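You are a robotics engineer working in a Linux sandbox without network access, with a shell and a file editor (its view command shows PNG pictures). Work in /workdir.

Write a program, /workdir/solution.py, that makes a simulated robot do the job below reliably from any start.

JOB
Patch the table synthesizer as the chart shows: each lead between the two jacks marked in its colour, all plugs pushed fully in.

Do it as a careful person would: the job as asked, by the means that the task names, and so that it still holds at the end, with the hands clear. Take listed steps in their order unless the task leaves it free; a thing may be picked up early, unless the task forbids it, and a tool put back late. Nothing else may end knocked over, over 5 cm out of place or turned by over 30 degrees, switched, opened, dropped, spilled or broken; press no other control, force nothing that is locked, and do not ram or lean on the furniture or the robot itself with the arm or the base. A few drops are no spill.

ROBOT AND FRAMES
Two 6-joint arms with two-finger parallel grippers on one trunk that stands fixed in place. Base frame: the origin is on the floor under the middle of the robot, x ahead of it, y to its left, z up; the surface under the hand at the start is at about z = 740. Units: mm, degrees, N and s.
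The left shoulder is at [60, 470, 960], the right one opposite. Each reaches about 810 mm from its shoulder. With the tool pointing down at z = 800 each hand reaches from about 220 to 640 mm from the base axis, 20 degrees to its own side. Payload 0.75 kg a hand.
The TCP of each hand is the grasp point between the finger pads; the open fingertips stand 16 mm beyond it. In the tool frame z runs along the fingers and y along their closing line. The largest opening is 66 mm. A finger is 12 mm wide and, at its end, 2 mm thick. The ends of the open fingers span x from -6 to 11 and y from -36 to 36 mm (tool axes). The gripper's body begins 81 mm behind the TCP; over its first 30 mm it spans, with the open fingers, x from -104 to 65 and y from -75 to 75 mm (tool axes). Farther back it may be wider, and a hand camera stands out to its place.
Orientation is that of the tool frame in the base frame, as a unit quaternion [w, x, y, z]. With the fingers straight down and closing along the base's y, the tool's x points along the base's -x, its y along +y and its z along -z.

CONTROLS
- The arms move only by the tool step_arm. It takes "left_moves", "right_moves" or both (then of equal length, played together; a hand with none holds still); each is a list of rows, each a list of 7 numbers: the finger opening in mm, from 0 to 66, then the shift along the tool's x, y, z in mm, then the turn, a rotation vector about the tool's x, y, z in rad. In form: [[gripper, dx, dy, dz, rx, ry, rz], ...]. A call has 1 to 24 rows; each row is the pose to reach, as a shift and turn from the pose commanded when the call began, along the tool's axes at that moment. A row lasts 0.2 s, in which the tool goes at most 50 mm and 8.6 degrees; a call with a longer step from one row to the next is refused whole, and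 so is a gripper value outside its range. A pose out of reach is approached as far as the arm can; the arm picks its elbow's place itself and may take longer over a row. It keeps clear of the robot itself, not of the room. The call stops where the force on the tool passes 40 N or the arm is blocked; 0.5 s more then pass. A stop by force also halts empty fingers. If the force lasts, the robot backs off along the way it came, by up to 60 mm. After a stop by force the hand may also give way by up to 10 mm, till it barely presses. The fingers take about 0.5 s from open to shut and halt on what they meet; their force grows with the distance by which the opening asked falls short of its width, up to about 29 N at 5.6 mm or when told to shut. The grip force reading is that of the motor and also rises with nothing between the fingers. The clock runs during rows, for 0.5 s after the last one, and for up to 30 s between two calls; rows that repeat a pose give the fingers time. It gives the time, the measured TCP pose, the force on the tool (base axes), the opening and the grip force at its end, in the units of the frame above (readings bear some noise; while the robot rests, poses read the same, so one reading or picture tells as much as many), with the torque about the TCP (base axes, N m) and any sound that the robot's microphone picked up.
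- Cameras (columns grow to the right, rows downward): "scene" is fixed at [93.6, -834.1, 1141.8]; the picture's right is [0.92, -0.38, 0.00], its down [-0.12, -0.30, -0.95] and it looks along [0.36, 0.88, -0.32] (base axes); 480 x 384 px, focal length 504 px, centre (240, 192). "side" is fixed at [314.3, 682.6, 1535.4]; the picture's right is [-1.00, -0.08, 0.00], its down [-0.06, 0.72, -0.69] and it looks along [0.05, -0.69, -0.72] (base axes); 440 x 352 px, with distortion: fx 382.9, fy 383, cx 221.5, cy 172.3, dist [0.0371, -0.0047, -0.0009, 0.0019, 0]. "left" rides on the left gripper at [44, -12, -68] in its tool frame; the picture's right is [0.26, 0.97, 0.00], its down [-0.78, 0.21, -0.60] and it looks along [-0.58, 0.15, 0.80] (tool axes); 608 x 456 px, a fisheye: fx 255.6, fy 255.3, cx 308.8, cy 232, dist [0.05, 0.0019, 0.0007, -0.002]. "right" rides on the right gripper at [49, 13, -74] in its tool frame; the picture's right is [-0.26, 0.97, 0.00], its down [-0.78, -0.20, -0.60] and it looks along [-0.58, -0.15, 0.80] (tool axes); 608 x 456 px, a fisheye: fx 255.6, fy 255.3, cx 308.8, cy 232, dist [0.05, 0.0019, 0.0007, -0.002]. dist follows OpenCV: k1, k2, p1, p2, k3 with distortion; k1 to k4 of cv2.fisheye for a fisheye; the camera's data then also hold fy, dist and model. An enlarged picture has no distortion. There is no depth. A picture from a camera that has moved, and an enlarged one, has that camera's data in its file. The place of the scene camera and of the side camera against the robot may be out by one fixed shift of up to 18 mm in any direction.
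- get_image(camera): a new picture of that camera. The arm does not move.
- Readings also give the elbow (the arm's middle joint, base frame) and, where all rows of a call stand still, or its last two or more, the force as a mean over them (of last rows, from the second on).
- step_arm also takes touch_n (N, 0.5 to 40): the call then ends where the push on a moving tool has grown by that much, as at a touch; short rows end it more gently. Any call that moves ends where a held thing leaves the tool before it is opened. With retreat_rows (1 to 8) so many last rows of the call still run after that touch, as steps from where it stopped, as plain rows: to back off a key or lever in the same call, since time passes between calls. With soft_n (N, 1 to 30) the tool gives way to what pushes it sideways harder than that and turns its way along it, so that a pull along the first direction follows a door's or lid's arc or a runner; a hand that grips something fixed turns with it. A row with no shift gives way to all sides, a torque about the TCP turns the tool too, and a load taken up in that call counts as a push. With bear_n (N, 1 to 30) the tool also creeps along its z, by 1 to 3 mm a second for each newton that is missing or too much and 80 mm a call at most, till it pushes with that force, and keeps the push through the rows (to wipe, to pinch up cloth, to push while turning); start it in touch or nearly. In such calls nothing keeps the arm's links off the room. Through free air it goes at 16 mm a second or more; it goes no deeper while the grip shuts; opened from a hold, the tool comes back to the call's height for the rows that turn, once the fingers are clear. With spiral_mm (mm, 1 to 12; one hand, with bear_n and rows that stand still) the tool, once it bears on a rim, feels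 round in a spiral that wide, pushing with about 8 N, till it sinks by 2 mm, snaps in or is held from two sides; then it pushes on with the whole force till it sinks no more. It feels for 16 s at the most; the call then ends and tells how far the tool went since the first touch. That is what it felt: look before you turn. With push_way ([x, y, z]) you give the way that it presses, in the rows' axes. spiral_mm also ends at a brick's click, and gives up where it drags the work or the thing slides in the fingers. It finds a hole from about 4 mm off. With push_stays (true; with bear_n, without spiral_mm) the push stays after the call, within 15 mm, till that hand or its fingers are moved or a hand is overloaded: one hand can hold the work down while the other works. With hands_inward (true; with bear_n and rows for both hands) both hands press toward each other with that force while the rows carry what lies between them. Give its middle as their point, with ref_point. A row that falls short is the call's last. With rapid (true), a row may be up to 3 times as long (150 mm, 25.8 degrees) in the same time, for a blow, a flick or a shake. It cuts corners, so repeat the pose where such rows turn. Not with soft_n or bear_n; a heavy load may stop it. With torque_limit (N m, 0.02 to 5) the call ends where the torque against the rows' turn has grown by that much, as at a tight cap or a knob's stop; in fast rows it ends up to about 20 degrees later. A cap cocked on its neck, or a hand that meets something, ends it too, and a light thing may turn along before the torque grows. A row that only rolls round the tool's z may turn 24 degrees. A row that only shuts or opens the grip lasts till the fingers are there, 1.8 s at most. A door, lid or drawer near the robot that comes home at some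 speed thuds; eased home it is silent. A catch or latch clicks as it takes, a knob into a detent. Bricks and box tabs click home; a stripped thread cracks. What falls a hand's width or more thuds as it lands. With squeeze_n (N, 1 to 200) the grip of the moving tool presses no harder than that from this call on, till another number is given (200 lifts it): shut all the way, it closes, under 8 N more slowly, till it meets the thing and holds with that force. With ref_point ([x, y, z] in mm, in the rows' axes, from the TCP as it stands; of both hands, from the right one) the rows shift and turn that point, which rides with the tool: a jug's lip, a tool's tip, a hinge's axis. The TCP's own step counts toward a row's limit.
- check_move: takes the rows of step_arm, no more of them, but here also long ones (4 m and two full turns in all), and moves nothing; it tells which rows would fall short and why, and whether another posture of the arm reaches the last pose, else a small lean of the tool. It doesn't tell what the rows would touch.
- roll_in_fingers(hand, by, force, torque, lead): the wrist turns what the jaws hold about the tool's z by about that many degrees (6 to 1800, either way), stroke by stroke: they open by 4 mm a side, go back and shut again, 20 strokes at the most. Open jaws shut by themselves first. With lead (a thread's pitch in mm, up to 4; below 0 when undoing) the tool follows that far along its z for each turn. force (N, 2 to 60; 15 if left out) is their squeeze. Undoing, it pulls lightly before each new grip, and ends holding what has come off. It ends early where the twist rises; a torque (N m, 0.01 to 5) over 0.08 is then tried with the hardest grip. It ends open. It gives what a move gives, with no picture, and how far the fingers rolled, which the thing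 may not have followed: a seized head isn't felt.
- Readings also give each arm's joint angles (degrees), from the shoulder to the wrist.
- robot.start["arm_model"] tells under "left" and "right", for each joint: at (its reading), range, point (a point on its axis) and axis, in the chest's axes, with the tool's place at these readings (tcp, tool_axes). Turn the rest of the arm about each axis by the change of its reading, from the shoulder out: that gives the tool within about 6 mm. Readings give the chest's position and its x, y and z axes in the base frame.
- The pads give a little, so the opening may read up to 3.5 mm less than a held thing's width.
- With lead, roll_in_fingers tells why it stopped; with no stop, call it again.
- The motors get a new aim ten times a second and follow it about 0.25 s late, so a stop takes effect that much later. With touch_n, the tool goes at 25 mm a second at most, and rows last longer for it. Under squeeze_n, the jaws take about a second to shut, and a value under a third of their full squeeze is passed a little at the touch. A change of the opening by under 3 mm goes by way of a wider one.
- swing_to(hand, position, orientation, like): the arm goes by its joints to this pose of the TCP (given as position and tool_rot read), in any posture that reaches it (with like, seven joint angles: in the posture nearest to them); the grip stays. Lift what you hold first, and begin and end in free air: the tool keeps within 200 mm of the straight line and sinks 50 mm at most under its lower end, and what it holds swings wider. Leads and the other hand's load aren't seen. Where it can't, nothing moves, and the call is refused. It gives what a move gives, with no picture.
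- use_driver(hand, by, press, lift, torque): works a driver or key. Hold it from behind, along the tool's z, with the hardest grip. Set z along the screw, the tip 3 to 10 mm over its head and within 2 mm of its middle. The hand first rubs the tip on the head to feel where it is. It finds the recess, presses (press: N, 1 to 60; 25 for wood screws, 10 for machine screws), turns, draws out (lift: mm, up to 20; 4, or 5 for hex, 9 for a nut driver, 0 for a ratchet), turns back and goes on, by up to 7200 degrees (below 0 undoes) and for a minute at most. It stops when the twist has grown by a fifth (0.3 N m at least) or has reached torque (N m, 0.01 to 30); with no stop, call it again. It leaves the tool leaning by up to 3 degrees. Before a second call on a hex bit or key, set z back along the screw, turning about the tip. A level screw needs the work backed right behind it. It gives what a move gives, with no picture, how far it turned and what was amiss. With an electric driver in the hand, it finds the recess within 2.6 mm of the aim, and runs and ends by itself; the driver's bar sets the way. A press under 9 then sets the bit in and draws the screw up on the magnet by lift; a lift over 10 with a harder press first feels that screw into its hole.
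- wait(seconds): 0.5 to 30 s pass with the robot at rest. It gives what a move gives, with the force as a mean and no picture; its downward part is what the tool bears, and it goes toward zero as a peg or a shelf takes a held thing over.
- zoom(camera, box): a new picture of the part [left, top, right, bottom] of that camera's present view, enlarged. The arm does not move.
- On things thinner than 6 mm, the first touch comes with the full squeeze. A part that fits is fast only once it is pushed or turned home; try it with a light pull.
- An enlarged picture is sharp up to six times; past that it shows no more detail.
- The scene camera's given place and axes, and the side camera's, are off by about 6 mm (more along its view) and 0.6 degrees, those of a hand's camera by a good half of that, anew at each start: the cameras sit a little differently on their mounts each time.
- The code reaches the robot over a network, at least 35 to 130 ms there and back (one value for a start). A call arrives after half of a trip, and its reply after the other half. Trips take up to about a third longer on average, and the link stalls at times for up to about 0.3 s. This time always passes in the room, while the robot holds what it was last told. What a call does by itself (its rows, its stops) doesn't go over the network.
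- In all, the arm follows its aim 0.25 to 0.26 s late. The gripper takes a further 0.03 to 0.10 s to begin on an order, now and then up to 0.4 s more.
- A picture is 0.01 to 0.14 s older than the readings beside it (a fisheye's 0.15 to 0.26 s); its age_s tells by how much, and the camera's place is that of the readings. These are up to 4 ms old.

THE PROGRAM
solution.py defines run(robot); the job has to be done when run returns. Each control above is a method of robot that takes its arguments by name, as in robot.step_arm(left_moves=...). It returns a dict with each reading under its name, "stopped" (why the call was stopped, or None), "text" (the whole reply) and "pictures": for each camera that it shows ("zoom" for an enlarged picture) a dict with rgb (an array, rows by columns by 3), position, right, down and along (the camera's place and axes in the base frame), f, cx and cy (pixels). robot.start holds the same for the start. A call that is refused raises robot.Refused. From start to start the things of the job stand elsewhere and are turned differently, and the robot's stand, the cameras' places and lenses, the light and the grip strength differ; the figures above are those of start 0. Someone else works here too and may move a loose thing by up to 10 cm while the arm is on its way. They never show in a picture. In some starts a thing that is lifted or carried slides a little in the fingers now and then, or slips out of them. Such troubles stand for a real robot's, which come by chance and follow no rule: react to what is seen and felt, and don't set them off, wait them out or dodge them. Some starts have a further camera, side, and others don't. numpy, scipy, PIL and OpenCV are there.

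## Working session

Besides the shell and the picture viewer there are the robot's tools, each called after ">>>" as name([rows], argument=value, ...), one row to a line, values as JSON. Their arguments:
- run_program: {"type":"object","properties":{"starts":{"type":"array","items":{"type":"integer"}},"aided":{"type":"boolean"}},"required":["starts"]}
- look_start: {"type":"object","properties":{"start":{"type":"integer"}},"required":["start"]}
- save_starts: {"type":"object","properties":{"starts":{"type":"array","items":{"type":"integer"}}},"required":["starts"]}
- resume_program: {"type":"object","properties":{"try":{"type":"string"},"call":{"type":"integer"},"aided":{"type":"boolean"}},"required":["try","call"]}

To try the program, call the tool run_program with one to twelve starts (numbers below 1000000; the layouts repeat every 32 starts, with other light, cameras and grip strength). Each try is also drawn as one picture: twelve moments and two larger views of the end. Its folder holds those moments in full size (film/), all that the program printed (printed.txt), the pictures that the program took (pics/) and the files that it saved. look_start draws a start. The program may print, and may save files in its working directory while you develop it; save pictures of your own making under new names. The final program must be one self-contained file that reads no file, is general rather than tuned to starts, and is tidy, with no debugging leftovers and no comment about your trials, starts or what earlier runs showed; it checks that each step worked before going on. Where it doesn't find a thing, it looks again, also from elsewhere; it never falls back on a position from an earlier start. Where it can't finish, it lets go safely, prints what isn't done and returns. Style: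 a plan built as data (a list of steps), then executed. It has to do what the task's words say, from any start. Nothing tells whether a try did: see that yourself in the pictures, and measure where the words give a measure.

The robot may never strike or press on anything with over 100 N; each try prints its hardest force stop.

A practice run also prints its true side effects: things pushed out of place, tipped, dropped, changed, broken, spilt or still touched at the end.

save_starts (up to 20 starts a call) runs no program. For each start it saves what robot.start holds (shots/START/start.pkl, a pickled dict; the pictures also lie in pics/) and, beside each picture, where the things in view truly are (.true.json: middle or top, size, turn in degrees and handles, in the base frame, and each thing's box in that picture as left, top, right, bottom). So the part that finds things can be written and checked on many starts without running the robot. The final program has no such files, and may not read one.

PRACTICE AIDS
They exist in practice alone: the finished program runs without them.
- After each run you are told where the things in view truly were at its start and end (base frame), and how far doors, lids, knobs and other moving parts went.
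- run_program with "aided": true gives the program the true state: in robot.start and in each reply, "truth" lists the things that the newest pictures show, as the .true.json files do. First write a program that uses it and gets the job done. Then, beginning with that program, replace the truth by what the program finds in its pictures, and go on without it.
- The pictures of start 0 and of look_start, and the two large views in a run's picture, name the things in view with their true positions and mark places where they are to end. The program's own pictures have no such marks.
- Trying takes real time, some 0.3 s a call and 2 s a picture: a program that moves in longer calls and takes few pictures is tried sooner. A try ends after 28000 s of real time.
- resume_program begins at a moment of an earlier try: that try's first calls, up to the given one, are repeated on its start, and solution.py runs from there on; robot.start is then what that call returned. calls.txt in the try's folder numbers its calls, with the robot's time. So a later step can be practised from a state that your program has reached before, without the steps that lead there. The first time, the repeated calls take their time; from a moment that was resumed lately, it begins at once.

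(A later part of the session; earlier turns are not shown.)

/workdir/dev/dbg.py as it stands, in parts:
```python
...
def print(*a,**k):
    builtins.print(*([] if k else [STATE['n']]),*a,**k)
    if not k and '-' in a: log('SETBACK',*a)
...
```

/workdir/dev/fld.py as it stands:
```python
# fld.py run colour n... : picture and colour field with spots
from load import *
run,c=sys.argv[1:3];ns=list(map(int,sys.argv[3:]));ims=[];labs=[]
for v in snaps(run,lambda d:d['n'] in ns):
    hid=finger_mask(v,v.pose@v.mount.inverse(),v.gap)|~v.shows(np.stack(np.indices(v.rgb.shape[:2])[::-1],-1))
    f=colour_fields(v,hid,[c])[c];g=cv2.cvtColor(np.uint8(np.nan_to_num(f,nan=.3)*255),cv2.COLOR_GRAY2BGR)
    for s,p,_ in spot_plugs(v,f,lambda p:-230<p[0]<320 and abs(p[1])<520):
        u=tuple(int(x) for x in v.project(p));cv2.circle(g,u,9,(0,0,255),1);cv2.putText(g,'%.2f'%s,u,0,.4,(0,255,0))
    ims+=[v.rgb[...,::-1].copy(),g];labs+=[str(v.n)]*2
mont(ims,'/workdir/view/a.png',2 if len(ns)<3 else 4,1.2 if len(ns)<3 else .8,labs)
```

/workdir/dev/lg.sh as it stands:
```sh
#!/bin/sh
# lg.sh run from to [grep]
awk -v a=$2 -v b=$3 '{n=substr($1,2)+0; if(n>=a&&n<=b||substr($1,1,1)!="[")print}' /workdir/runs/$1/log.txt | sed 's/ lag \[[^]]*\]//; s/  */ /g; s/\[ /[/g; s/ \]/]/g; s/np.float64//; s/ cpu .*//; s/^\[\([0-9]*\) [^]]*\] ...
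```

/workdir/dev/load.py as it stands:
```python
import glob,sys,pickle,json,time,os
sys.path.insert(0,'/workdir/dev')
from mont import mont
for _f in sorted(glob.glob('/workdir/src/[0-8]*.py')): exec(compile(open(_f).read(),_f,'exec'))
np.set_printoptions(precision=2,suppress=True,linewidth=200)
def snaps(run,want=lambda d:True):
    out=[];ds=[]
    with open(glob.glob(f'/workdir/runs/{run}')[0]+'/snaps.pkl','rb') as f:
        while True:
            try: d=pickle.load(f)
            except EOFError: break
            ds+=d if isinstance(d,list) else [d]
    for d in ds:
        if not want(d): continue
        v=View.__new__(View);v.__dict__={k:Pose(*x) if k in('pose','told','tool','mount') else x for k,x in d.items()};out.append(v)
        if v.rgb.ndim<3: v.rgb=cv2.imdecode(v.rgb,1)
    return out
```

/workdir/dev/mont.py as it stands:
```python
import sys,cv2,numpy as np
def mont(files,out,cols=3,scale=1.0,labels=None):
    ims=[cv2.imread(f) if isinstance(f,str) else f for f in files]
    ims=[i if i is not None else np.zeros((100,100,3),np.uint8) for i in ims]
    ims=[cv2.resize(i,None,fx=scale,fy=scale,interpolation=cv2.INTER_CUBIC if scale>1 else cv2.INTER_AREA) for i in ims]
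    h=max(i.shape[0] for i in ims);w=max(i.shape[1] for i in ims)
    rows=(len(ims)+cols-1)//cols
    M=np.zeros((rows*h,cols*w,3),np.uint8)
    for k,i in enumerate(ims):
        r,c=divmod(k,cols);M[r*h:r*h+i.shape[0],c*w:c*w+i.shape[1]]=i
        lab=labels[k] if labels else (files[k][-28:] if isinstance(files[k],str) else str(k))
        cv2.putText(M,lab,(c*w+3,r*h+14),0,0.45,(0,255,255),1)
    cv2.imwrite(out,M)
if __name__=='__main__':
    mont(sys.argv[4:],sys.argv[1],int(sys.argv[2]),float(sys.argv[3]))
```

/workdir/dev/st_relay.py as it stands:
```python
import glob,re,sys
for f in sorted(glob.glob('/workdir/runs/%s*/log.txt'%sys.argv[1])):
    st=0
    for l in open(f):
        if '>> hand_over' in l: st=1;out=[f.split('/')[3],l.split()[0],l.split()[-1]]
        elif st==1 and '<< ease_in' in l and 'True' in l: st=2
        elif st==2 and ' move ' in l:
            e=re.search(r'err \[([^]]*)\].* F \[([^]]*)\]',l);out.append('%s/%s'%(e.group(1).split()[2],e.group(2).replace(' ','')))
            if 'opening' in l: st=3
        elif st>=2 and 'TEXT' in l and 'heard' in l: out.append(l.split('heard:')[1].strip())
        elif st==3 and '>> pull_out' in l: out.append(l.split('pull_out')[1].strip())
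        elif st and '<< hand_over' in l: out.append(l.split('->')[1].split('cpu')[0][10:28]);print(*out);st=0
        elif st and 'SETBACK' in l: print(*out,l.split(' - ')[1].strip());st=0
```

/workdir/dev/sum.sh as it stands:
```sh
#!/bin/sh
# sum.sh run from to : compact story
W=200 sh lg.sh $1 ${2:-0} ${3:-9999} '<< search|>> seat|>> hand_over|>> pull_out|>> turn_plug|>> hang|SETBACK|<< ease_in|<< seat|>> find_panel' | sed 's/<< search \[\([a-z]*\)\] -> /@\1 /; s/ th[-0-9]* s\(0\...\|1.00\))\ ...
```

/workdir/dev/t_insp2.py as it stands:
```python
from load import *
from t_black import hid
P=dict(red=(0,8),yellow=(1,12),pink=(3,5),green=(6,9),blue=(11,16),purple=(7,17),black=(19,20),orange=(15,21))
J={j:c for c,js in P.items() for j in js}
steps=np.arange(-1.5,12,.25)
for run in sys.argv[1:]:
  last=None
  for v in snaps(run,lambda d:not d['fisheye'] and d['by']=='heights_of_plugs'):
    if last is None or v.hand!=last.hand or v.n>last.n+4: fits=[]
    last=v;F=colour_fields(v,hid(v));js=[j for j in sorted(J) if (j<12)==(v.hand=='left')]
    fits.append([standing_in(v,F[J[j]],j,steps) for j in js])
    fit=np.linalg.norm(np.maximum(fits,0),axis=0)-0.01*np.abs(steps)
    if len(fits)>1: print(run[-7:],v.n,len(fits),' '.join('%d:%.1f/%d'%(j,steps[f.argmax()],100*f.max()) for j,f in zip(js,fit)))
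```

>>> run_program(starts=[294,326,70,308,317,301,335,343])

```text
start 294: the program ran to its end; ended at 1112 s after 927 calls; force stops 0; side effects: none; picture: runs/029_start294/film.png
truly, at the start (base frame, mm): red patch lead middle [513.0, -332.0, 743.0]; red plug middle [480.0, -240.0, 746.0], turned -176.0 degrees; red plug middle [513.0, -238.0, 746.0], turned 30.0 degrees; yellow patch lead middle [449.0, 344.0, 743.0]; yellow plug middle [471.0, 250.0, 746.0], turned 57.0 degrees; yellow plug middle [506.0, 266.0, 746.0], turned 157.0 degrees; pink patch lead middle [647.0, 379.0, 743.0]; pink plug middle [649.0, 282.0, 746.0], turned 28.0 degrees; pink plug middle [686.0, 290.0, 746.0], turned 174.0 degrees; green patch lead middle [382.0, -362.0, 743.0]; green plug middle [376.0, -265.0, 746.0], turned 13.0 degrees; green plug middle [414.0, -270.0, 746.0], turned 161.0 degrees; purple patch lead middle [690.0, -304.0, 743.0]; purple plug middle [697.0, -207.0, 746.0], turned 140.0 degrees; purple plug middle [733.0, -217.0, 746.0], turned 5.0 degrees; blue patch lead middle [374.0, 348.0, 743.0]
truly, at the end (base frame, mm): red patch lead middle [582.0, 90.0, 855.0]; red plug middle [552.0, 35.0, 807.0], turned 15.0 degrees; red plug middle [546.0, 147.0, 807.0], turned 74.0 degrees; yellow patch lead middle [523.0, 32.0, 824.0]; yellow plug middle [514.0, 145.0, 807.0], turned -171.0 degrees; yellow plug middle [556.0, -21.0, 807.0], turned -78.0 degrees; pink patch lead middle [483.0, 111.0, 896.0]; pink plug middle [517.0, 89.0, 807.0], turned -175.0 degrees; pink plug middle [451.0, 142.0, 807.0], turned 7.0 degrees; green patch lead middle [515.0, 78.0, 869.0]; green plug middle [520.0, 33.0, 807.0], turned 21.0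 degrees; green plug middle [485.0, 87.0, 807.0], turned 59.0 degrees; purple patch lead middle [484.0, 22.0, 845.0]; purple plug middle [526.0, -78.0, 807.0], turned 72.0 degrees; purple plug middle [454.0, 86.0, 808.0], turned 91.0 degrees; blue patch lead middle [538.0, -19.0, 824.0]
401 patch blue - the fingers stand 13.3 mm apart, which is not a plug
425 patch blue - the fingers stand 8.3 mm apart, which is not a plug
452 patch blue - the fingers stand 0.5 mm apart, which is not a plug
535 patch purple - the plug is out of reach
582 patch purple - the plug first had to be laid within easier reach
927 All leads are patched.

start 326: the program ran to its end; ended at 1156 s after 960 calls; force stops 0; side effects: none; picture: runs/029_start326/film.png
truly, at the start (base frame, mm): red patch lead middle [513.0, -332.0, 743.0]; red plug middle [480.0, -240.0, 746.0], turned -176.0 degrees; red plug middle [513.0, -238.0, 746.0], turned 30.0 degrees; yellow patch lead middle [449.0, 344.0, 743.0]; yellow plug middle [471.0, 250.0, 746.0], turned 57.0 degrees; yellow plug middle [506.0, 266.0, 746.0], turned 157.0 degrees; pink patch lead middle [647.0, 379.0, 743.0]; pink plug middle [649.0, 282.0, 746.0], turned 28.0 degrees; pink plug middle [686.0, 290.0, 746.0], turned 174.0 degrees; green patch lead middle [382.0, -362.0, 743.0]; green plug middle [376.0, -265.0, 746.0], turned 13.0 degrees; green plug middle [414.0, -270.0, 746.0], turned 161.0 degrees; purple patch lead middle [690.0, -304.0, 743.0]; purple plug middle [697.0, -207.0, 746.0], turned 140.0 degrees; purple plug middle [733.0, -217.0, 746.0], turned 5.0 degrees; blue patch lead middle [374.0, 348.0, 743.0]
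truly, at the end (base frame, mm): red patch lead middle [590.0, 96.0, 850.0]; red plug middle [546.0, 146.0, 807.0], turned 16.0 degrees; red plug middle [552.0, 35.0, 807.0], turned 25.0 degrees; yellow patch lead middle [560.0, 63.0, 853.0]; yellow plug middle [515.0, 145.0, 807.0], turned -175.0 degrees; yellow plug middle [555.0, -21.0, 807.0], turned -72.0 degrees; pink patch lead middle [523.0, 135.0, 842.0]; pink plug middle [451.0, 142.0, 807.0], turned 53.0 degrees; pink plug middle [517.0, 89.0, 807.0], turned -178.0 degrees; green patch lead middle [541.0, 80.0, 872.0]; green plug middle [486.0, 87.0, 807.0], turned -3.0 degrees; green plug middle [520.0, 33.0, 807.0], turned 27.0 degrees; purple patch lead middle [472.0, 20.0, 836.0]; purple plug middle [526.0, -78.0, 807.0], turned 24.0 degrees; purple plug middle [454.0, 86.0, 807.0], turned 28.0 degrees; blue patch lead middle [536.0, -17.0, 846.0]
286 patch pink - the plug is stuck
697 patch purple - the plug first had to be laid within easier reach
960 All leads are patched.

start 70: the program ran to its end; ended at 994 s after 806 calls; force stops 0; side effects: none; picture: runs/029_start70/film.png
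truly, at the start (base frame, mm): red patch lead middle [513.0, -332.0, 743.0]; red plug middle [480.0, -240.0, 746.0], turned -176.0 degrees; red plug middle [513.0, -238.0, 746.0], turned 30.0 degrees; yellow patch lead middle [449.0, 344.0, 743.0]; yellow plug middle [471.0, 250.0, 746.0], turned 57.0 degrees; yellow plug middle [506.0, 266.0, 746.0], turned 157.0 degrees; pink patch lead middle [647.0, 379.0, 743.0]; pink plug middle [649.0, 282.0, 746.0], turned 28.0 degrees; pink plug middle [686.0, 290.0, 746.0], turned 174.0 degrees; green patch lead middle [382.0, -362.0, 743.0]; green plug middle [376.0, -265.0, 746.0], turned 13.0 degrees; green plug middle [414.0, -270.0, 746.0], turned 161.0 degrees; purple patch lead middle [690.0, -304.0, 743.0]; purple plug middle [697.0, -207.0, 746.0], turned 140.0 degrees; purple plug middle [733.0, -217.0, 746.0], turned 5.0 degrees; blue patch lead middle [374.0, 348.0, 743.0]
truly, at the end (base frame, mm): red patch lead middle [588.0, 96.0, 855.0]; red plug middle [546.0, 147.0, 807.0], turned 17.0 degrees; red plug middle [552.0, 35.0, 807.0], turned 42.0 degrees; yellow patch lead middle [557.0, 57.0, 853.0]; yellow plug middle [515.0, 145.0, 807.0], turned -175.0 degrees; yellow plug middle [555.0, -21.0, 807.0], turned -73.0 degrees; pink patch lead middle [493.0, 130.0, 886.0]; pink plug middle [517.0, 89.0, 807.0], turned -177.0 degrees; pink plug middle [451.0, 142.0, 807.0], turned -14.0 degrees; green patch lead middle [543.0, 76.0, 872.0]; green plug middle [486.0, 87.0, 807.0], turned -13.0 degrees; green plug middle [520.0, 33.0, 807.0], turned 23.0 degrees; purple patch lead middle [513.0, 13.0, 865.0]; purple plug middle [454.0, 85.0, 807.0], turned 23.0 degrees; purple plug middle [526.0, -78.0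, 807.0], turned 26.0 degrees; blue patch lead middle [498.0, -60.0, 834.0]
435 patch blue - the pin would not enter its jack
551 patch purple - the plug first had to be laid within easier reach
806 All leads are patched.

start 308: the program ran to its end; ended at 885 s after 685 calls; force stops 0; side effects: none; picture: runs/029_start308/film.png
truly, at the start (base frame, mm): red patch lead middle [425.0, -459.0, 743.0]; red plug middle [413.0, -363.0, 746.0], turned 123.0 degrees; red plug middle [451.0, -366.0, 746.0], turned 15.0 degrees; yellow patch lead middle [420.0, 235.0, 744.0]; yellow plug middle [444.0, 144.0, 746.0], turned -156.0 degrees; yellow plug middle [471.0, 152.0, 746.0], turned -157.0 degrees; pink patch lead middle [684.0, 269.0, 743.0]; pink plug middle [655.0, 176.0, 746.0], turned 9.0 degrees; pink plug middle [693.0, 172.0, 746.0], turned 156.0 degrees; green patch lead middle [334.0, -448.0, 743.0]; green plug middle [334.0, -350.0, 746.0], turned 9.0 degrees; green plug middle [371.0, -358.0, 746.0], turned 157.0 degrees; purple patch lead middle [633.0, -431.0, 743.0]; purple plug middle [588.0, -345.0, 746.0], turned 172.0 degrees; purple plug middle [625.0, -335.0, 746.0], turned 37.0 degrees; blue patch lead middle [377.0, 242.0, 744.0]
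truly, at the end (base frame, mm): red patch lead middle [535.0, -5.0, 852.0]; red plug middle [504.0, -58.0, 807.0], turned 19.0 degrees; red plug middle [506.0, 54.0, 807.0], turned 48.0 degrees; yellow patch lead middle [510.0, -29.0, 864.0]; yellow plug middle [503.0, -114.0, 807.0], turned 104.0 degrees; yellow plug middle [474.0, 54.0, 807.0], turned 148.0 degrees; pink patch lead middle [474.0, 42.0, 883.0]; pink plug middle [473.0, -2.0, 807.0], turned -168.0 degrees; pink plug middle [410.0, 55.0, 807.0], turned -25.0 degrees; green patch lead middle [494.0, -14.0, 877.0]; green plug middle [441.0, -1.0, 807.0], turned -17.0 degrees; green plug middle [472.0, -58.0, 807.0], turned 5.0 degrees; purple patch lead middle [460.0, -73.0, 853.0]; purple plug middle [471.0, -169.0, 807.0], turned -3.0 degrees; purple plug middle [409.0, -1.0, 807.0], turned -170.0 degrees; blue patch lead middle [453.0, -146.0, 829.0]
685 All leads are patched.

start 317: the program ran to its end; ended at 886 s after 703 calls; force stops 0; side effects: none; picture: runs/029_start317/film.png
truly, at the start (base frame, mm): red patch lead middle [427.0, -453.0, 743.0]; red plug middle [422.0, -357.0, 746.0], turned 33.0 degrees; red plug middle [460.0, -362.0, 746.0], turned 12.0 degrees; yellow patch lead middle [457.0, 298.0, 743.0]; yellow plug middle [440.0, 203.0, 746.0], turned 34.0 degrees; yellow plug middle [478.0, 203.0, 746.0], turned 134.0 degrees; pink patch lead middle [691.0, 259.0, 743.0]; pink plug middle [657.0, 168.0, 746.0], turned 6.0 degrees; pink plug middle [695.0, 162.0, 746.0], turned 152.0 degrees; green patch lead middle [307.0, -395.0, 742.0]; green plug middle [337.0, -302.0, 746.0], turned -29.0 degrees; green plug middle [370.0, -321.0, 746.0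], turned -29.0 degrees; purple patch lead middle [658.0, -430.0, 743.0]; purple plug middle [611.0, -345.0, 746.0], turned 174.0 degrees; purple plug middle [647.0, -334.0, 746.0], turned 39.0 degrees; blue patch lead middle [352.0, 298.0, 743.0]
truly, at the end (base frame, mm): red patch lead middle [498.0, 26.0, 838.0]; red plug middle [514.0, -50.0, 807.0], turned 27.0 degrees; red plug middle [504.0, 61.0, 807.0], turned 47.0 degrees; yellow patch lead middle [518.0, -21.0, 838.0]; yellow plug middle [472.0, 58.0, 807.0], turned 155.0 degrees; yellow plug middle [519.0, -106.0, 807.0], turned -67.0 degrees; pink patch lead middle [480.0, 61.0, 855.0]; pink plug middle [477.0, 3.0, 807.0], turned -162.0 degrees; pink plug middle [408.0, 53.0, 807.0], turned 4.0 degrees; green patch lead middle [452.0, -26.0, 833.0]; green plug middle [482.0, -53.0, 807.0], turned 24.0 degrees; green plug middle [445.0, 0.0, 807.0], turned 46.0 degrees; purple patch lead middle [470.0, -77.0, 873.0]; purple plug middle [413.0, -3.0, 807.0], turned 25.0 degrees; purple plug middle [492.0, -165.0, 807.0], turned -2.0 degrees; blue patch lead middle [481.0, -137.0, 828.0]
370 patch blue - the fingers stand 3.5 mm apart, which is not a plug
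703 All leads are patched.

start 301: the program ran to its end; ended at 883 s after 716 calls; force stops 0; side effects: none; picture: runs/029_start301/film.png
truly, at the start (base frame, mm): red patch lead middle [408.0, -265.0, 743.0]; red plug middle [387.0, -171.0, 746.0], turned 130.0 degrees; red plug middle [425.0, -170.0, 746.0], turned 21.0 degrees; yellow patch lead middle [373.0, 415.0, 743.0]; yellow plug middle [370.0, 319.0, 746.0], turned 46.0 degrees; yellow plug middle [407.0, 325.0, 746.0], turned 137.0 degrees; pink patch lead middle [548.0, 420.0, 746.0]; pink plug middle [578.0, 329.0, 746.0], turned 175.0 degrees; pink plug middle [593.0, 341.0, 747.0], turned -111.0 degrees; green patch lead middle [306.0, -168.0, 743.0]; green plug middle [282.0, -74.0, 746.0], turned 24.0 degrees; green plug middle [320.0, -72.0, 746.0], turned 172.0 degrees; purple patch lead middle [665.0, -211.0, 743.0]; purple plug middle [635.0, -118.0, 746.0], turned 162.0 degrees; purple plug middle [673.0, -114.0, 746.0], turned 27.0 degrees; blue patch lead middle [315.0, 442.0, 743.0]
truly, at the end (base frame, mm): red patch lead middle [527.0, 149.0, 864.0]; red plug middle [497.0, 88.0, 807.0], turned 24.0 degrees; red plug middle [496.0, 200.0, 807.0], turned 99.0 degrees; yellow patch lead middle [506.0, 119.0, 858.0]; yellow plug middle [496.0, 32.0, 807.0], turned 132.0 degrees; yellow plug middle [464.0, 199.0, 807.0], turned -175.0 degrees; pink patch lead middle [474.0, 189.0, 856.0]; pink plug middle [401.0, 200.0, 807.0], turned 51.0 degrees; pink plug middle [464.0, 143.0, 808.0], turned 4.0 degrees; green patch lead middle [490.0, 130.0, 870.0]; green plug middle [433.0, 143.0, 807.0], turned 5.0 degrees; green plug middle [464.0, 88.0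, 807.0], turned 32.0 degrees; purple patch lead middle [411.0, 80.0, 835.0]; purple plug middle [464.0, -24.0, 807.0], turned 82.0 degrees; purple plug middle [400.0, 143.0, 808.0], turned -110.0 degrees; blue patch lead middle [475.0, 52.0, 859.0]
423 patch purple - the fingers stand 0.0 mm apart, which is not a plug
469 patch purple - the plug first had to be laid within easier reach
716 All leads are patched.

start 335: the program ran to its end; ended at 933 s after 736 calls; force stops 0; side effects: none; picture: runs/029_start335/film.png
truly, at the start (base frame, mm): red patch lead middle [417.0, -324.0, 743.0]; red plug middle [398.0, -229.0, 746.0], turned 128.0 degrees; red plug middle [436.0, -229.0, 746.0], turned 20.0 degrees; yellow patch lead middle [382.0, 393.0, 743.0]; yellow plug middle [368.0, 297.0, 746.0], turned 36.0 degrees; yellow plug middle [405.0, 299.0, 746.0], turned 135.0 degrees; pink patch lead middle [558.0, 332.0, 744.0]; pink plug middle [594.0, 241.0, 746.0], turned -107.0 degrees; pink plug middle [624.0, 263.0, 746.0], turned -93.0 degrees; green patch lead middle [325.0, -333.0, 743.0]; green plug middle [319.0, -237.0, 746.0], turned 13.0 degrees; green plug middle [356.0, -242.0, 746.0], turned 161.0 degrees; purple patch lead middle [582.0, -307.0, 743.0]; purple plug middle [594.0, -211.0, 746.0], turned 137.0 degrees; purple plug middle [630.0, -223.0, 746.0], turned 2.0 degrees; blue patch lead middle [277.0, 339.0, 743.0]
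truly, at the end (base frame, mm): red patch lead middle [479.0, 94.0, 856.0]; red plug middle [441.0, 151.0, 807.0], turned 15.0 degrees; red plug middle [435.0, 39.0, 807.0], turned 24.0 degrees; yellow patch lead middle [403.0, 36.0, 836.0]; yellow plug middle [409.0, 152.0, 807.0], turned -180.0 degrees; yellow plug middle [432.0, -17.0, 807.0], turned -77.0 degrees; pink patch lead middle [385.0, 139.0, 888.0]; pink plug middle [406.0, 97.0, 807.0], turned 160.0 degrees; pink plug middle [345.0, 156.0, 807.0], turned -38.0 degrees; green patch lead middle [412.0, 68.0, 881.0]; green plug middle [403.0, 41.0, 807.0], turned 17.0 degrees; green plug middle [374.0, 98.0, 807.0], turned 57.0 degrees; purple patch lead middle [383.0, 23.0, 849.0]; purple plug middle [397.0, -71.0, 807.0], turned 0.0 degrees; purple plug middle [342.0, 100.0, 807.0], turned -164.0 degrees; blue patch lead middle [416.0, -8.0, 845.0]
736 All leads are patched.

start 343: the program ran to its end; ended at 1110 s after 936 calls; force stops 0; side effects: none; picture: runs/029_start343/film.png
truly, at the start (base frame, mm): red patch lead middle [479.0, -324.0, 743.0]; red plug middle [449.0, -232.0, 746.0], turned 134.0 degrees; red plug middle [487.0, -228.0, 746.0], turned 26.0 degrees; yellow patch lead middle [449.0, 377.0, 743.0]; yellow plug middle [424.0, 284.0, 746.0], turned 46.0 degrees; yellow plug middle [462.0, 281.0, 746.0], turned 112.0 degrees; pink patch lead middle [698.0, 360.0, 743.0]; pink plug middle [641.0, 281.0, 746.0], turned -10.0 degrees; pink plug middle [675.0, 265.0, 746.0], turned 137.0 degrees; green patch lead middle [391.0, -332.0, 743.0]; green plug middle [368.0, -238.0, 746.0], turned 23.0 degrees; green plug middle [406.0, -237.0, 746.0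], turned 171.0 degrees; purple patch lead middle [687.0, -299.0, 743.0]; purple plug middle [645.0, -212.0, 746.0], turned 170.0 degrees; purple plug middle [681.0, -203.0, 746.0], turned 35.0 degrees; blue patch lead middle [331.0, 239.0, 743.0]
truly, at the end (base frame, mm): red patch lead middle [580.0, 112.0, 855.0]; red plug middle [549.0, 51.0, 807.0], turned 15.0 degrees; red plug middle [547.0, 163.0, 807.0], turned 73.0 degrees; yellow patch lead middle [524.0, 51.0, 825.0]; yellow plug middle [515.0, 162.0, 808.0], turned 178.0 degrees; yellow plug middle [550.0, -5.0, 807.0], turned -80.0 degrees; pink patch lead middle [517.0, 140.0, 829.0]; pink plug middle [516.0, 106.0, 808.0], turned -80.0 degrees; pink plug middle [451.0, 161.0, 807.0], turned -1.0 degrees; green patch lead middle [520.0, 57.0, 839.0]; green plug middle [517.0, 50.0, 807.0], turned 3.0 degrees; green plug middle [483.0, 106.0, 807.0], turned 61.0 degrees; purple patch lead middle [504.0, 31.0, 856.0]; purple plug middle [519.0, -61.0, 807.0], turned 5.0 degrees; purple plug middle [451.0, 105.0, 807.0], turned -129.0 degrees; blue patch lead middle [521.0, 19.0, 846.0]
378 patch blue - the fingers stand 1.7 mm apart, which is not a plug
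393 patch blue - the fingers stand 0.6 mm apart, which is not a plug
448 patch blue - the plug lies askew in the fingers
829 patch pink - the fingers stand 0.0 mm apart, which is not a plug
936 All leads are patched.
```

```bash
cd /workdir/dev; python3 t_insp2.py $(ls ../runs | grep ^029) | grep ' 12:'; sh sum.sh 029_start294 345 640; sh sum.sh 029_start326 190 720; sh sum.sh 029_start70 340 560; sh sum.sh 029_start317 320 440; sh sum.sh 029_start301 400 520; sh sum.sh 029_start343 320 940; python3 st_relay.py 029
```

```text
tart294 915 2 12:0.2/59 15:0.2/103 16:0.0/56 17:0.0/72 19:-0.8/80 20:5.8/17 21:0.0/94
tart294 918 3 12:0.2/69 15:0.2/118 16:0.0/63 17:0.0/92 19:-0.8/101 20:-0.2/59 21:0.0/119
tart301 707 2 12:0.0/62 15:0.0/82 16:0.5/45 17:0.0/54 19:-0.8/98 20:-0.8/44 21:0.2/80
tart308 673 2 12:0.0/61 15:0.0/109 16:0.5/62 17:0.5/55 19:-0.8/94 20:-1.5/23 21:0.0/83
tart308 676 3 12:0.0/70 15:0.0/125 16:0.2/72 17:0.5/67 19:-0.8/116 20:-1.0/59 21:0.0/108
tart317 694 2 12:0.2/75 15:0.2/100 16:0.0/59 17:0.0/82 19:-0.5/89 20:-1.5/38 21:0.0/83
tart326 375 2 12:0.0/59 15:0.0/0 16:0.0/0 17:0.0/0 19:-0.8/19 20:-0.5/10 21:0.0/0
tart326 951 2 12:0.0/46 15:-0.2/73 16:0.0/63 17:0.2/54 19:-0.8/84 20:-0.8/39 21:0.0/85
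tart335 727 2 12:0.0/70 15:0.0/106 16:0.0/55 17:-0.2/79 19:-0.8/101 20:-1.2/38 21:0.0/95
tart343 542 2 12:0.5/67 15:0.0/0 16:0.5/67 17:0.0/0 19:-1.5/27 20:-1.0/11 21:0.0/0
tart343 808 2 12:0.0/56 15:-0.5/110 16:0.2/63 17:0.0/81 19:-0.8/102 20:-1.0/44 21:0.0/92
tart343 934 2 12:0.0/54 15:-0.2/113 16:0.2/60 17:0.0/82 19:-0.8/101 20:-1.2/44 21:0.0/92
start70 797 2 12:0.0/59 15:0.0/107 16:0.0/58 17:0.2/72 19:-0.8/104 20:-1.0/56 21:0.0/92
hang 349 seat11l th46 T OK
365 @blue [l, [45 225 -41] [0.7 0.53 -0.48] 0.95 turn 381 RELAY T 395 pull17r 401 SETBACK patch blue - the fingers stand 13 mm apart, which is not a plug
413 @blue [r, [23 -82 15] [-0.06 -0.06 -1.] 0.78 425 SETBACK patch blue - the fingers stand 8.3 mm apart, which is not a plug
434 @blue [r, [20 -61 15] [0.63 -0.56 -0.54] 0.80 452 SETBACK patch blue - the fingers stand 0.5 mm apart, which is not a plug
462 @blue [r, [52 -97 9.8] [0.66 -0.68 -0.31] 0.70 turn 485 seat16r th39 T 497 pull16r T OK
533 @purple [r, [178 -222 -48] [0.37 0.92 -0.1] 0.85 535 SETBACK patch purple - the plug is out of reach
552 @purple [r, [178 -222 -48] [0.35 0.93 -0.07] 0.87 582 SETBACK patch purple - the plug first had to be laid within easier reach
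589 @purple [r, [3.1 -242 -48] [0.03 1. -0.08] 0.89 turn hang 609 seat17r th40 T OK
626 @purple [r, [142 -245 -47] [0.77 -0.61 -0.19] 0.89 turn 640 seat7r th37 
T OK
198 @pink [l, [157 272 -49] [0.18 -0.98 -0.02] 0.88 turn hang 218 seat5l th39 T OK
271 @pink None 271 pull5l 286 SETBACK patch pink - the plug is stuck
331 @pink [l, [-59 231 -49] [-0.95 0.32 -0.01] 0.57 turn hang 349 seat5l th40 T OK
410 @pink None 410 pull5l hang turn 439 seat5l th41 F T OK
469 @pink [l, [-10 222 -48] [-0.88 0.47 -0.07] 0.68 turn 483 seat3l th42 T OK
501 @green [r, [-105 -271 -48] [0.18 0.98 0.08] 0.90 turn hang 522 seat9r th40 T OK
537 @green [r, [26 -190 -33] [-0.21 -0.57 -0.79] 0.84 turn 555 seat6r th38 T OK
571 @blue [l, [-70 268 -48] [0.18 -0.98 0.09] 0.89 turn hang 591 seat11l th40 T OK
607 @blue [l, [-7.9 210 -33] [-0.2 0.57 -0.8] 0.80 turn 624 RELAY T 637 pull17r 647 seat16r th40 T OK
666 @purple [r, [178 -221 -48] [0.35 0.93 -0.07] 0.89 697 SETBACK patch purple - the plug first had to be laid within easier reach
704 @purple [r, [3.2 -240 -48] [0.03 1. -0.08] 0.92 turn hang 
turn hang 354 seat11l th41 T OK
370 @blue [l, [-14 209 -33] [-0.19 0.57 -0.8] 0.86 380 seat16l th46 F F F F F 435 SETBACK patch blue - the pin would not enter its jack
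469 @blue [l, [-14 217 -40] [-0.8 0.26 -0.54] 0.89 478 RELAY T 491 pull17r 500 seat16r th42 T OK
519 @purple [r, [179 -222 -48] [0.35 0.94 -0.06] 0.90 551 SETBACK patch purple - the plug first had to be laid within easier reach
558 @purple [r, [120 -280 -47] [0.68 0.71 -0.18] 0.92 
322 @blue [l, [-93 293 -48] [0.08 -0.99 0.08] 0.86 turn 332 FINDPANEL hang 345 seat11l th38 T OK
361 @blue [l, [23 213 -36] [-0.14 0.7 -0.7] 0.86 370 SETBACK patch blue - the fingers stand 3.5 mm apart, which is not a plug
379 @blue [l, [32 253 -43] [-0.01 0.9 -0.43] 0.90 turn 393 RELAY F T 418 pull14r 428 seat16r th42 T 
T OK
417 @purple [r, [224 -176 -48] [-0.04 0.99 -0.1] 0.85 423 SETBACK patch purple - the fingers stand 0.0 mm apart, which is not a plug
437 @purple [r, [187 -180 -49] [-0.13 0.99 0.03] 0.81 469 SETBACK patch purple - the plug first had to be laid within easier reach
476 @purple [r, [-1.7 -239 -48] [0.03 1. -0.06] 0.91 turn hang 496 seat17r th39 T OK
512 @purple [r, [30 -247 -48] [-0.64 -0.77 -0.06] 0.91 turn 
323 @blue [l, [-158 139 -49] [0.07 -1. -0.03] 0.94 turn hang 343 seat11l th40 T OK
368 @blue [l, [33 119 23] [-0.46 0.19 -0.87] 0.76 378 SETBACK patch blue - the fingers stand 1.7 mm apart, which is not a plug
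387 @blue [l, [11 128 8.3] [-0.05 0.98 -0.18] 0.92 393 SETBACK patch blue - the fingers stand 0.6 mm apart, which is not a plug
405 @blue [l, [-3.5 119 8.6] [-0.09 0.97 -0.21] 0.90 turn 420 seat16l th49 422 FINDPANEL F F 448 SETBACK patch blue - the plug lies askew in the fingers
487 @blue [l, [6.6 191 -32] [-0.44 -0.35 -0.83] 0.82 500 RELAY T 513 pull13r 523 seat16r th40 T OK
560 @purple [r, [139 -237 -48] [-0.25 0.97 0.07] 0.98 turn hang 581 seat17r th42 T OK
599 @purple [r, [64 -210 -34] [-0.35 -0.57 -0.74] 0.93 turn 615 seat7r th38 T OK
633 @black [l, [69 274 -45] [-0.08 -0.95 -0.3] 0.94 turn turn 656 RELAY hang T 670 pull15r hang 687 seat20r th40 T OK
703 @black [r, [61 -225 -39] [-0.41 -0.73 -0.55] 0.99 turn 719 seat19r th41 T OK
737 @orange [r, [32 -235 -48] [0.02 1. -0.07] 0.93 turn hang 757 seat21r th39 T OK
773 @orange [r, [32 -232 -43] [-0.67 -0.62 -0.42] 0.95 turn 788 seat15r th40 T OK
822 @pink [l, [-31 98 6.4] [-0.96 -0.27 0.03] 0.83 829 SETBACK patch pink - the fingers stand 0.0 mm apart, which is not a plug
841 @pink [l, [-28 101 7.7] [-0.93 -0.35 -0.14] 0.88 turn 856 seat5l th38 T F T T OK 
029_start294 [96 red] 5.5/-1.2,-1.2,4.6 2.8/5.7,8.7,5.2 0.1/3.3,5.5,-0.7 0./1.9,4.6,0.2 [l, 6, 6.5] [4.6 0.1 5. ] [ 0.
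029_start294 [381 blue] 3.1/-1.9,0.4,4.7 2.1/-2.5,3.2,-1.9 0./-4.2,6.2,0.5 [r, 17, 8.7] the fingers stand 13.3 mm apart, which is not a plug
029_start294 [672 black] 3.3/-1.6,2.3,6.6 0.1/-1.3,1.5,1.3 0./0.9,-2.8,-0.2 [r, 15, 6.9] [5.9 0.1 8.5] [ 0.
029_start301 [92 red] 3./-4.1,-8.4,6.4 -0.6/4.7,10.8,2.4 0./0.3,1.7,0.1 [l, 6, 5.9] [4.2 0.1 4.4] [0.6
029_start301 [561 black] 3.3/-2.0,1.3,6.5 -0./-1.4,0.1,-3.1 0./0.3,0.2,-0.4 [r, 15, 6.8] [5.7 0.  5.2] [ 0.
029_start308 [383 blue] 3.2/-4.4,5.9,9.7 -0.2/-0.8,0.6,4.7 0./1.5,-2.8,2.3 [r, 14, 6.5] [5.6 0.2 6.6] [ 0.
029_start308 [504 black] 2.5/-6.3,12.6,7.1 0.1/0.3,-0.8,-0.8 0./-0.6,0.7,-0.1 [r, 15, 6.1] [4.9 0.1 6.3] [ 0.
029_start317 [158 yellow] 2.5/-5.8,5.3,7.3 0.5/-3.8,2.0,2.0 0./-3.1,5.2,-0.4 [r, 9, 6.5] [5.9 0.1 5.6] [ 0.
029_start317 [393 blue] 3.6/-4.4,4.9,8.1 3.5/-2.1,5.9,9.7 3.1/4.4,-9.1,10.3 0.9/-2.8,4.6,-0.4 0./0.3,-0.5,1.1 [r, 14, 7.5] [ 5.5 -0.1  7.7] [
029_start317 [531 black] 3.3/-2.1,2.6,4.6 -0.1/-2.7,4.0,-2.9 0./-2.0,2.5,-0.1 [r, 15, 6.7] [ 5.8 -0.   7.3] [
029_start326 [90 red] 5.4/-5.0,-6.5,7.0 3./-0.1,-1.5,6.4 -0.3/4.5,6.6,2.9 0./2.9,4.9,-1.0 [l, 5, 6.2] [ 4.  -0.1  7.6] [
029_start326 [624 blue] 6.2/-3.1,3.9,6.0 2.6/3.0,-4.6,9.5 0.9/-6.0,7.1,-2.4 0./-4.2,7.6,0.9 [r, 17, 7.0] [5.9 0.  5.9] [ 0.
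029_start326 [809 black] 3.2/-1.2,0.1,5.6 0./-0.5,-0.8,1.1 0./-0.8,2.2,-0.1 [r, 15, 6.7] [6.4 0.2 6.7] [ 0.
029_start335 [487 black] 3.3/-5.9,7.2,6.5 -0.2/-1.8,3.2,2.6 0./-0.6,0.2,-1.3 [r, 15, 6.6] [ 6.2 -0.5  7.7] [
029_start343 [90 red] 2.6/-8.3,-12.8,6.1 0./-1.4,-1.4,1.3 0./-3.6,-5.7,0.3 [l, 5, 6.1] [ 6.1 -0.   7.4] [
029_start343 [500 blue] 2.6/-1.6,-2.2,7.8 -0./-2.8,5.5,-3.4 0./-4.1,6.1,-0.6 [r, 13, 6.1] [4.6 0.  4.9] [0.6
029_start343 [656 black] 3./-5.6,7.3,5.5 0./-1.3,1.6,2.1 0./-0.7,0.6,-0.6 [r, 15, 6.5] [3.4 0.2 3.9] [ 0.
029_start70 [87 red] 5.2/-6.9,-9.5,6.9 2.1/0.4,1.5,8.2 -0.1/-2.6,-0.5,3.4 0./2.7,3.9,-0.4 [l, 5, 5.6] [3.  0.  5.9] [0.6
029_start70 [478 blue] 2.8/-1.5,-0.3,6.9 0.2/-3.2,3.5,-1.9 0./-5.6,7.2,-0.1 [r, 17, 6.6] [5.5 0.2 8.4] [ 0.
029_start70 [645 black] 3./-5.9,8.7,6.7 0.1/0.3,0.0,2.6 0./1.1,-1.5,-0.7 [r, 15, 6.6] [6.4 0.2 7.2] [ 0.
```

```bash
cd /workdir/dev && W=200 sh lg.sh 029_start326 228 292 | grep -v 'bearings\|-> \[\[\], ,\]' | sed 's/strain [0-9.]* //; s/array//' | head -50; cat wat.py; python3 wat.py 029_start326 4 5 6 7 8 9
```

```text
228 l move [19.5 83.2 13.] err [-0.2 0.1 0.5] [0. -0. -0.1] F [0.8, 0.7, 2.7] gap 10.6 33.2 {'push': ([0., 0., 0.])}
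229 l move [19.9 83.4 13.4] err [0. 0. 0.] [0. 0. 0.] F [1.1, -0.1, -0.1] gap 20.6 0.2 {'opening': 21}
230 l move [-38.3 96.3 111.4] err [-1.3 0.9 -0.5] [0.2 -0.2 0.2] F [0.0, 0.9, -2.7] gap 20.6 0.1 {'pace': 25}
230 << seat [l, Plug([5.6 -0.1 7.6] [0.63 0. 0.78] th39 s0.58), 5, pink] -> None
230 << plug_in [pink] -> None
231 >> plug_in [pink]
231 >> search [pink]
232 l move [34.1 228.6 138.5] err [0.6 0.2 -0.4] [-0.3 0.2 -0.1] F [1.4, -1.6, 1.8] gap 65.8 0.0 {'rest': 1, 'opening': 66}
239 l move [36.4 290.3 141.6] err [-0.1 -0.7 -0.4] [-0.3 0.1 -0.1] F [2.6, 0.2, 1.9] gap 65.8 0.1 {'rest': 1, 'opening': 66}
242 l move [-86.6 207. 143.2] err [1.8 -1. 0.4] [0.1 -0.3 -0.1] F [1.3, -1.0, 1.7] gap 65.8 0.0 {'rest': 1, 'opening': 66}
247 l move [121.9 213.1 180.7] err [-0.3 0. -0.4] [0. 0.5 -0.] F [-8.0, 3.7, -2.0] gap 65.8 0.0 {'rest': 1, 'opening': 66}
253 l move [22.5 119.7 174.8] err [-0.4 -1. 1.7] [0.1 -0. -0.3] F [8.0, -4.4, 0.6] gap 65.8 0.1 {'rest': 1, 'opening': 66}
259 l move [-117.6 103.4 133.9] err [0.8 -0.2 -4.9] [0.4 -0.1 0.1] F [1.3, -1.9, 1.9] gap 65.8 0.1 {'rest': 1, 'opening': 66}
261 << close_up [l, [28.42 215.61 -49.5], pink] -> [[Plug([27.1 216.8 -48.] [-0.98 0.17 -0.12] th-97 s0.49)], ,]
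263 l move [-136.5 451.6 183.1] err [1.1 0.3 -1.2] [-0.8 0. -0.2] F [3.2, -0.2, -0.1] gap 65.8 0.1 {'rest': 1}
264 r move [18.6 -124.8 170.4] err [-3.1 -2.6 -4.1] [-0.3 0.2 0.1] F [-7.8, -4.6, -2.9] gap 66.0 0.0 {'rest': 1, 'opening': 66}
270 r move [-118.4 -106.2 137.9] err [1.4 -1.4 -2.5] [-0.5 0.1 0.2] F [2.0, 1.2, 2.3] gap 66.0 0.1 {'rest': 1, 'opening': 66}
271 << search [pink] -> None
271 >> pull_out [l, 5]
272 r move [-194.8 -444.6 183.6] err [-1. 0.8 -0.8] [1. 0.4 -0.2] F [2.3, 1.1, 0.2] gap 66.0 0.0 {'rest': 1}
273 l move [-0.8 91.8 36.2] err [1.3 3.9 -3.] [0.3 0.2 0.4] F [-3.8, 3.8, 1.5] gap 20.6 0.0 {'rest': 1, 'opening': 21}
275 l move [20.2 83.5 11.4] err [0.3 0.2 -1.] [0.6 0. 0.1] F [-4.5, 3.9, 1.3] gap 20.6 0.1 {'pace': 8, 'push': ([0., 0., 0.])}
276 l move [20.6 83.3 11.2] err [0. 0. 0.] [0. 0. 0.] F [-7.0, 5.7, 4.0] gap 10.8 33.4 {'opening': 0, 'squeeze_n': 200}
277 l move [19.7 83.6 12.] err [-0.8 0.3 -5.2] [0.2 0.4 0.2] F [5.0, -3.0, -11.1] gap 10.8 32.8 {'pace': 3, 'push': ([0., 0., 2.]), 'squeeze_n': 200}
278 l move [19.8 83.6 12.6] err [-0.8 0.2 -5.3] [0.3 0.3 0.2] F [4.5, -6.2, -11.7] gap 10.8 32.9 {'pace': 3, 'push': ([0., 0., 6.]), 'squeeze_n': 200}
279 l move [19.6 83.5 13.4] err [-0.9 0.1 -5.2] [0.5 0.3 -0.2] F [0.6, -1.1, -12.9] gap 10.8 33.3 {'pace': 3, 'push': ([2.46, -0.43, 10.]), 'squeeze_n': 200}
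280 l move [19.9 83.7 14.1] err [-0.6 0.3 -5.3] [0.4 0.5 0.1] F [-0.4, -2.3, -12.4] gap 10.8 33.0 {'pace': 3, 'push': ([-1.61, 1.92, 14.]), 'squeeze_n': 200}
281 l move [20.4 83.1 15.4] err [-0.1 -0.2 -4.6] [0.5 0.2 0.1] F [-2.2, 2.1, -13.9] gap 10.8 32.9 {'pace': 3, 'push': ([-0. , -2.5, 18.]), 'squeeze_n': 200}
282 l move [21.1 82.7 16.9] err [0.5 -0.6 -4.5] [0.3 0.2 0.1] F [-4.0, 0.9, -11.3] gap 10.8 32.9 {'pace': 3, 'push': ([1.61, 1.92, 22.]), 'squeeze_n': 200}
283 l move [21.5 82.3 17.7] err [0.9 -1.1 -5.2] [0.6 0.1 -0.1] F [0.4, 1.5, -12.2] gap 10.8 32.8 {'pace': 3, 'push': ([-2.46, -0.43, 22.]), 'squeeze_n': 200}
284 l move [23.3 81.6 20.8] err [2.6 -1.7 -2.9] [0.4 -0.1 -0.1] F [-0.2, -0.6, -10.3] gap 10.8 33.3 {'pace': 3, 'push': ([2.17, -1.25, 22.]), 'squeeze_n': 200}
285 l move [23.9 81.5 21.7] err [3.2 -1.8 -5.1] [0.4 -0.1 -0.1] F [0.5, 0.0, -11.2] gap 10.8 33.1 {'pace': 3, 'push': ([2.17, -1.25, 22.]), 'squeeze_n': 200}
286 TEXT heard: pop
286 l move [24.2 81.1 23.2] err [3.5 -2.2 -4.5] [0.6 -0.4 -0.3] F [4.2, -2.3, -8.7] gap 10.8 33.5 {'pace': 3, 'push': ([-0.86, 2.35, 22.]), 'squeeze_n': 200}
286 SETBACK patch pink - the plug is stuck
287 >> recover [pink]
288 l move [27.1 77.3 56.4] err [2.6 -3.5 27.] [-1.8 -1.8 0.2] F [-3.7, 5.0, 0.2] gap 10.8 32.7 {'pace': 3, 'push': ([0., 0., 2.]), 'squeeze_n': 200}
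289 l move [22.9 81.9 61.7] err [-1.3 0.7 -1.5] [0.3 -0.2 0.1] F [-1.1, 1.5, -2.9] gap 10.8 32.9 {'pace': 15}
289 << draw_up [l] -> None
290 l move [22. 82.1 80.5] err [-0.9 0.2 -0.7] [0.1 0. 0.1] F [-1.0, 1.0, -2.7] gap 10.8 33.1 
291 l move [22.3 81.4 100.9] err [-0.6 -0.5 0.3] [0.3 0.1 -0.1] F [-0.3, 1.4, -2.3] gap 10.8 33.4 
292 l move [22.6 81.1 119.7] err [-0.3 -0.8 -0.3] [0.1 -0. 0.2] F [-0.3, -1.4, -2.7] gap 10.8 32.7 
# wat.py run [n...] : debug scene zooms (last one if no n)
import sys,glob,json,numpy as np
from mont import mont
fs=[];args=sys.argv[1:]
def scene(run):
    out=[]
    for f in sorted(glob.glob(f'/workdir/runs/{run}/pics/*zoom*.json'),key=lambda f:int(f.split('/')[-1].split('_')[0])):
        p=json.load(open(f))['position']
        if np.linalg.norm(np.subtract(p,json.load(open(f'/workdir/runs/{run}/pics/000_scene.json'))['position']))<5: out.append(f[:-4]+'png')
    return out
for i,a in enumerate(args):
    if 'start' in a:
        S=scene(a)
        if i+1==len(args) or 'start' in args[i+1]: fs.append(S[-1])
    elif a=='all': fs+=S
    else: fs.append(S[int(a)])
c=2 if len(fs)<=4 else 3 if len(fs)<=9 else 4
mont(fs,'/workdir/view/a.png',c,{2:1.4,3:1,4:.85}[c])
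```

View /workdir/view/a.png

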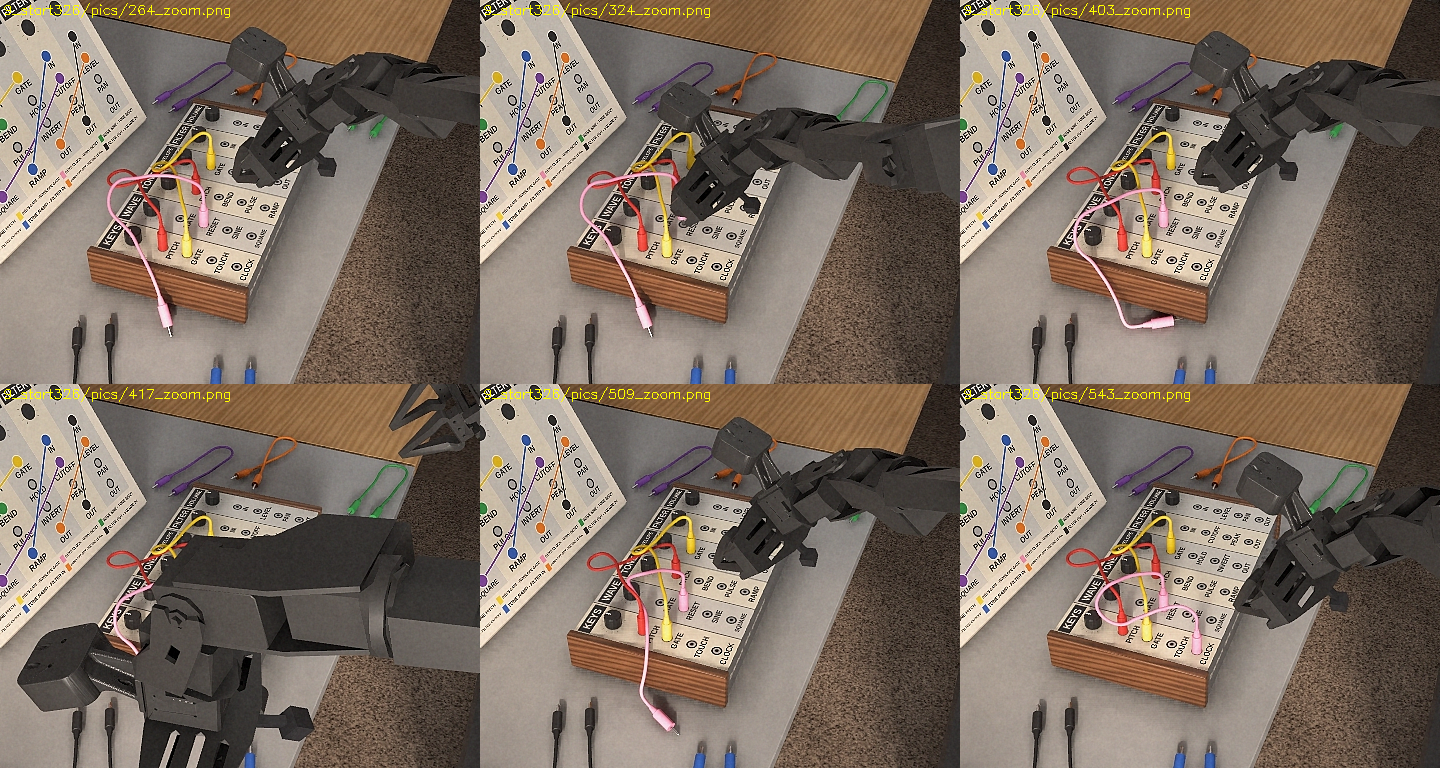

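```bash
cd /workdir/dev && python3 - <<'E'
from load import *
print([(v.n,v.by) for v in snaps('029_start326',lambda d:230<d['n']<262)])
E
python3 fld.py 029_start326 pink 233 234 235 236 241 261
```

```text
[(233, 'look'), (234, 'close_up'), (235, 'close_up'), (236, 'close_up'), (237, 'close_up'), (240, 'look'), (241, 'close_up'), (243, 'look'), (244, 'close_up'), (245, 'close_up'), (246, 'close_up'), (248, 'look'), (249, 'close_up'), (250, 'close_up'), (251, 'close_up'), (252, 'close_up'), (254, 'look'), (255, 'close_up'), (256, 'close_up'), (257, 'close_up'), (258, 'close_up'), (260, 'look'), (261, 'close_up')]
```

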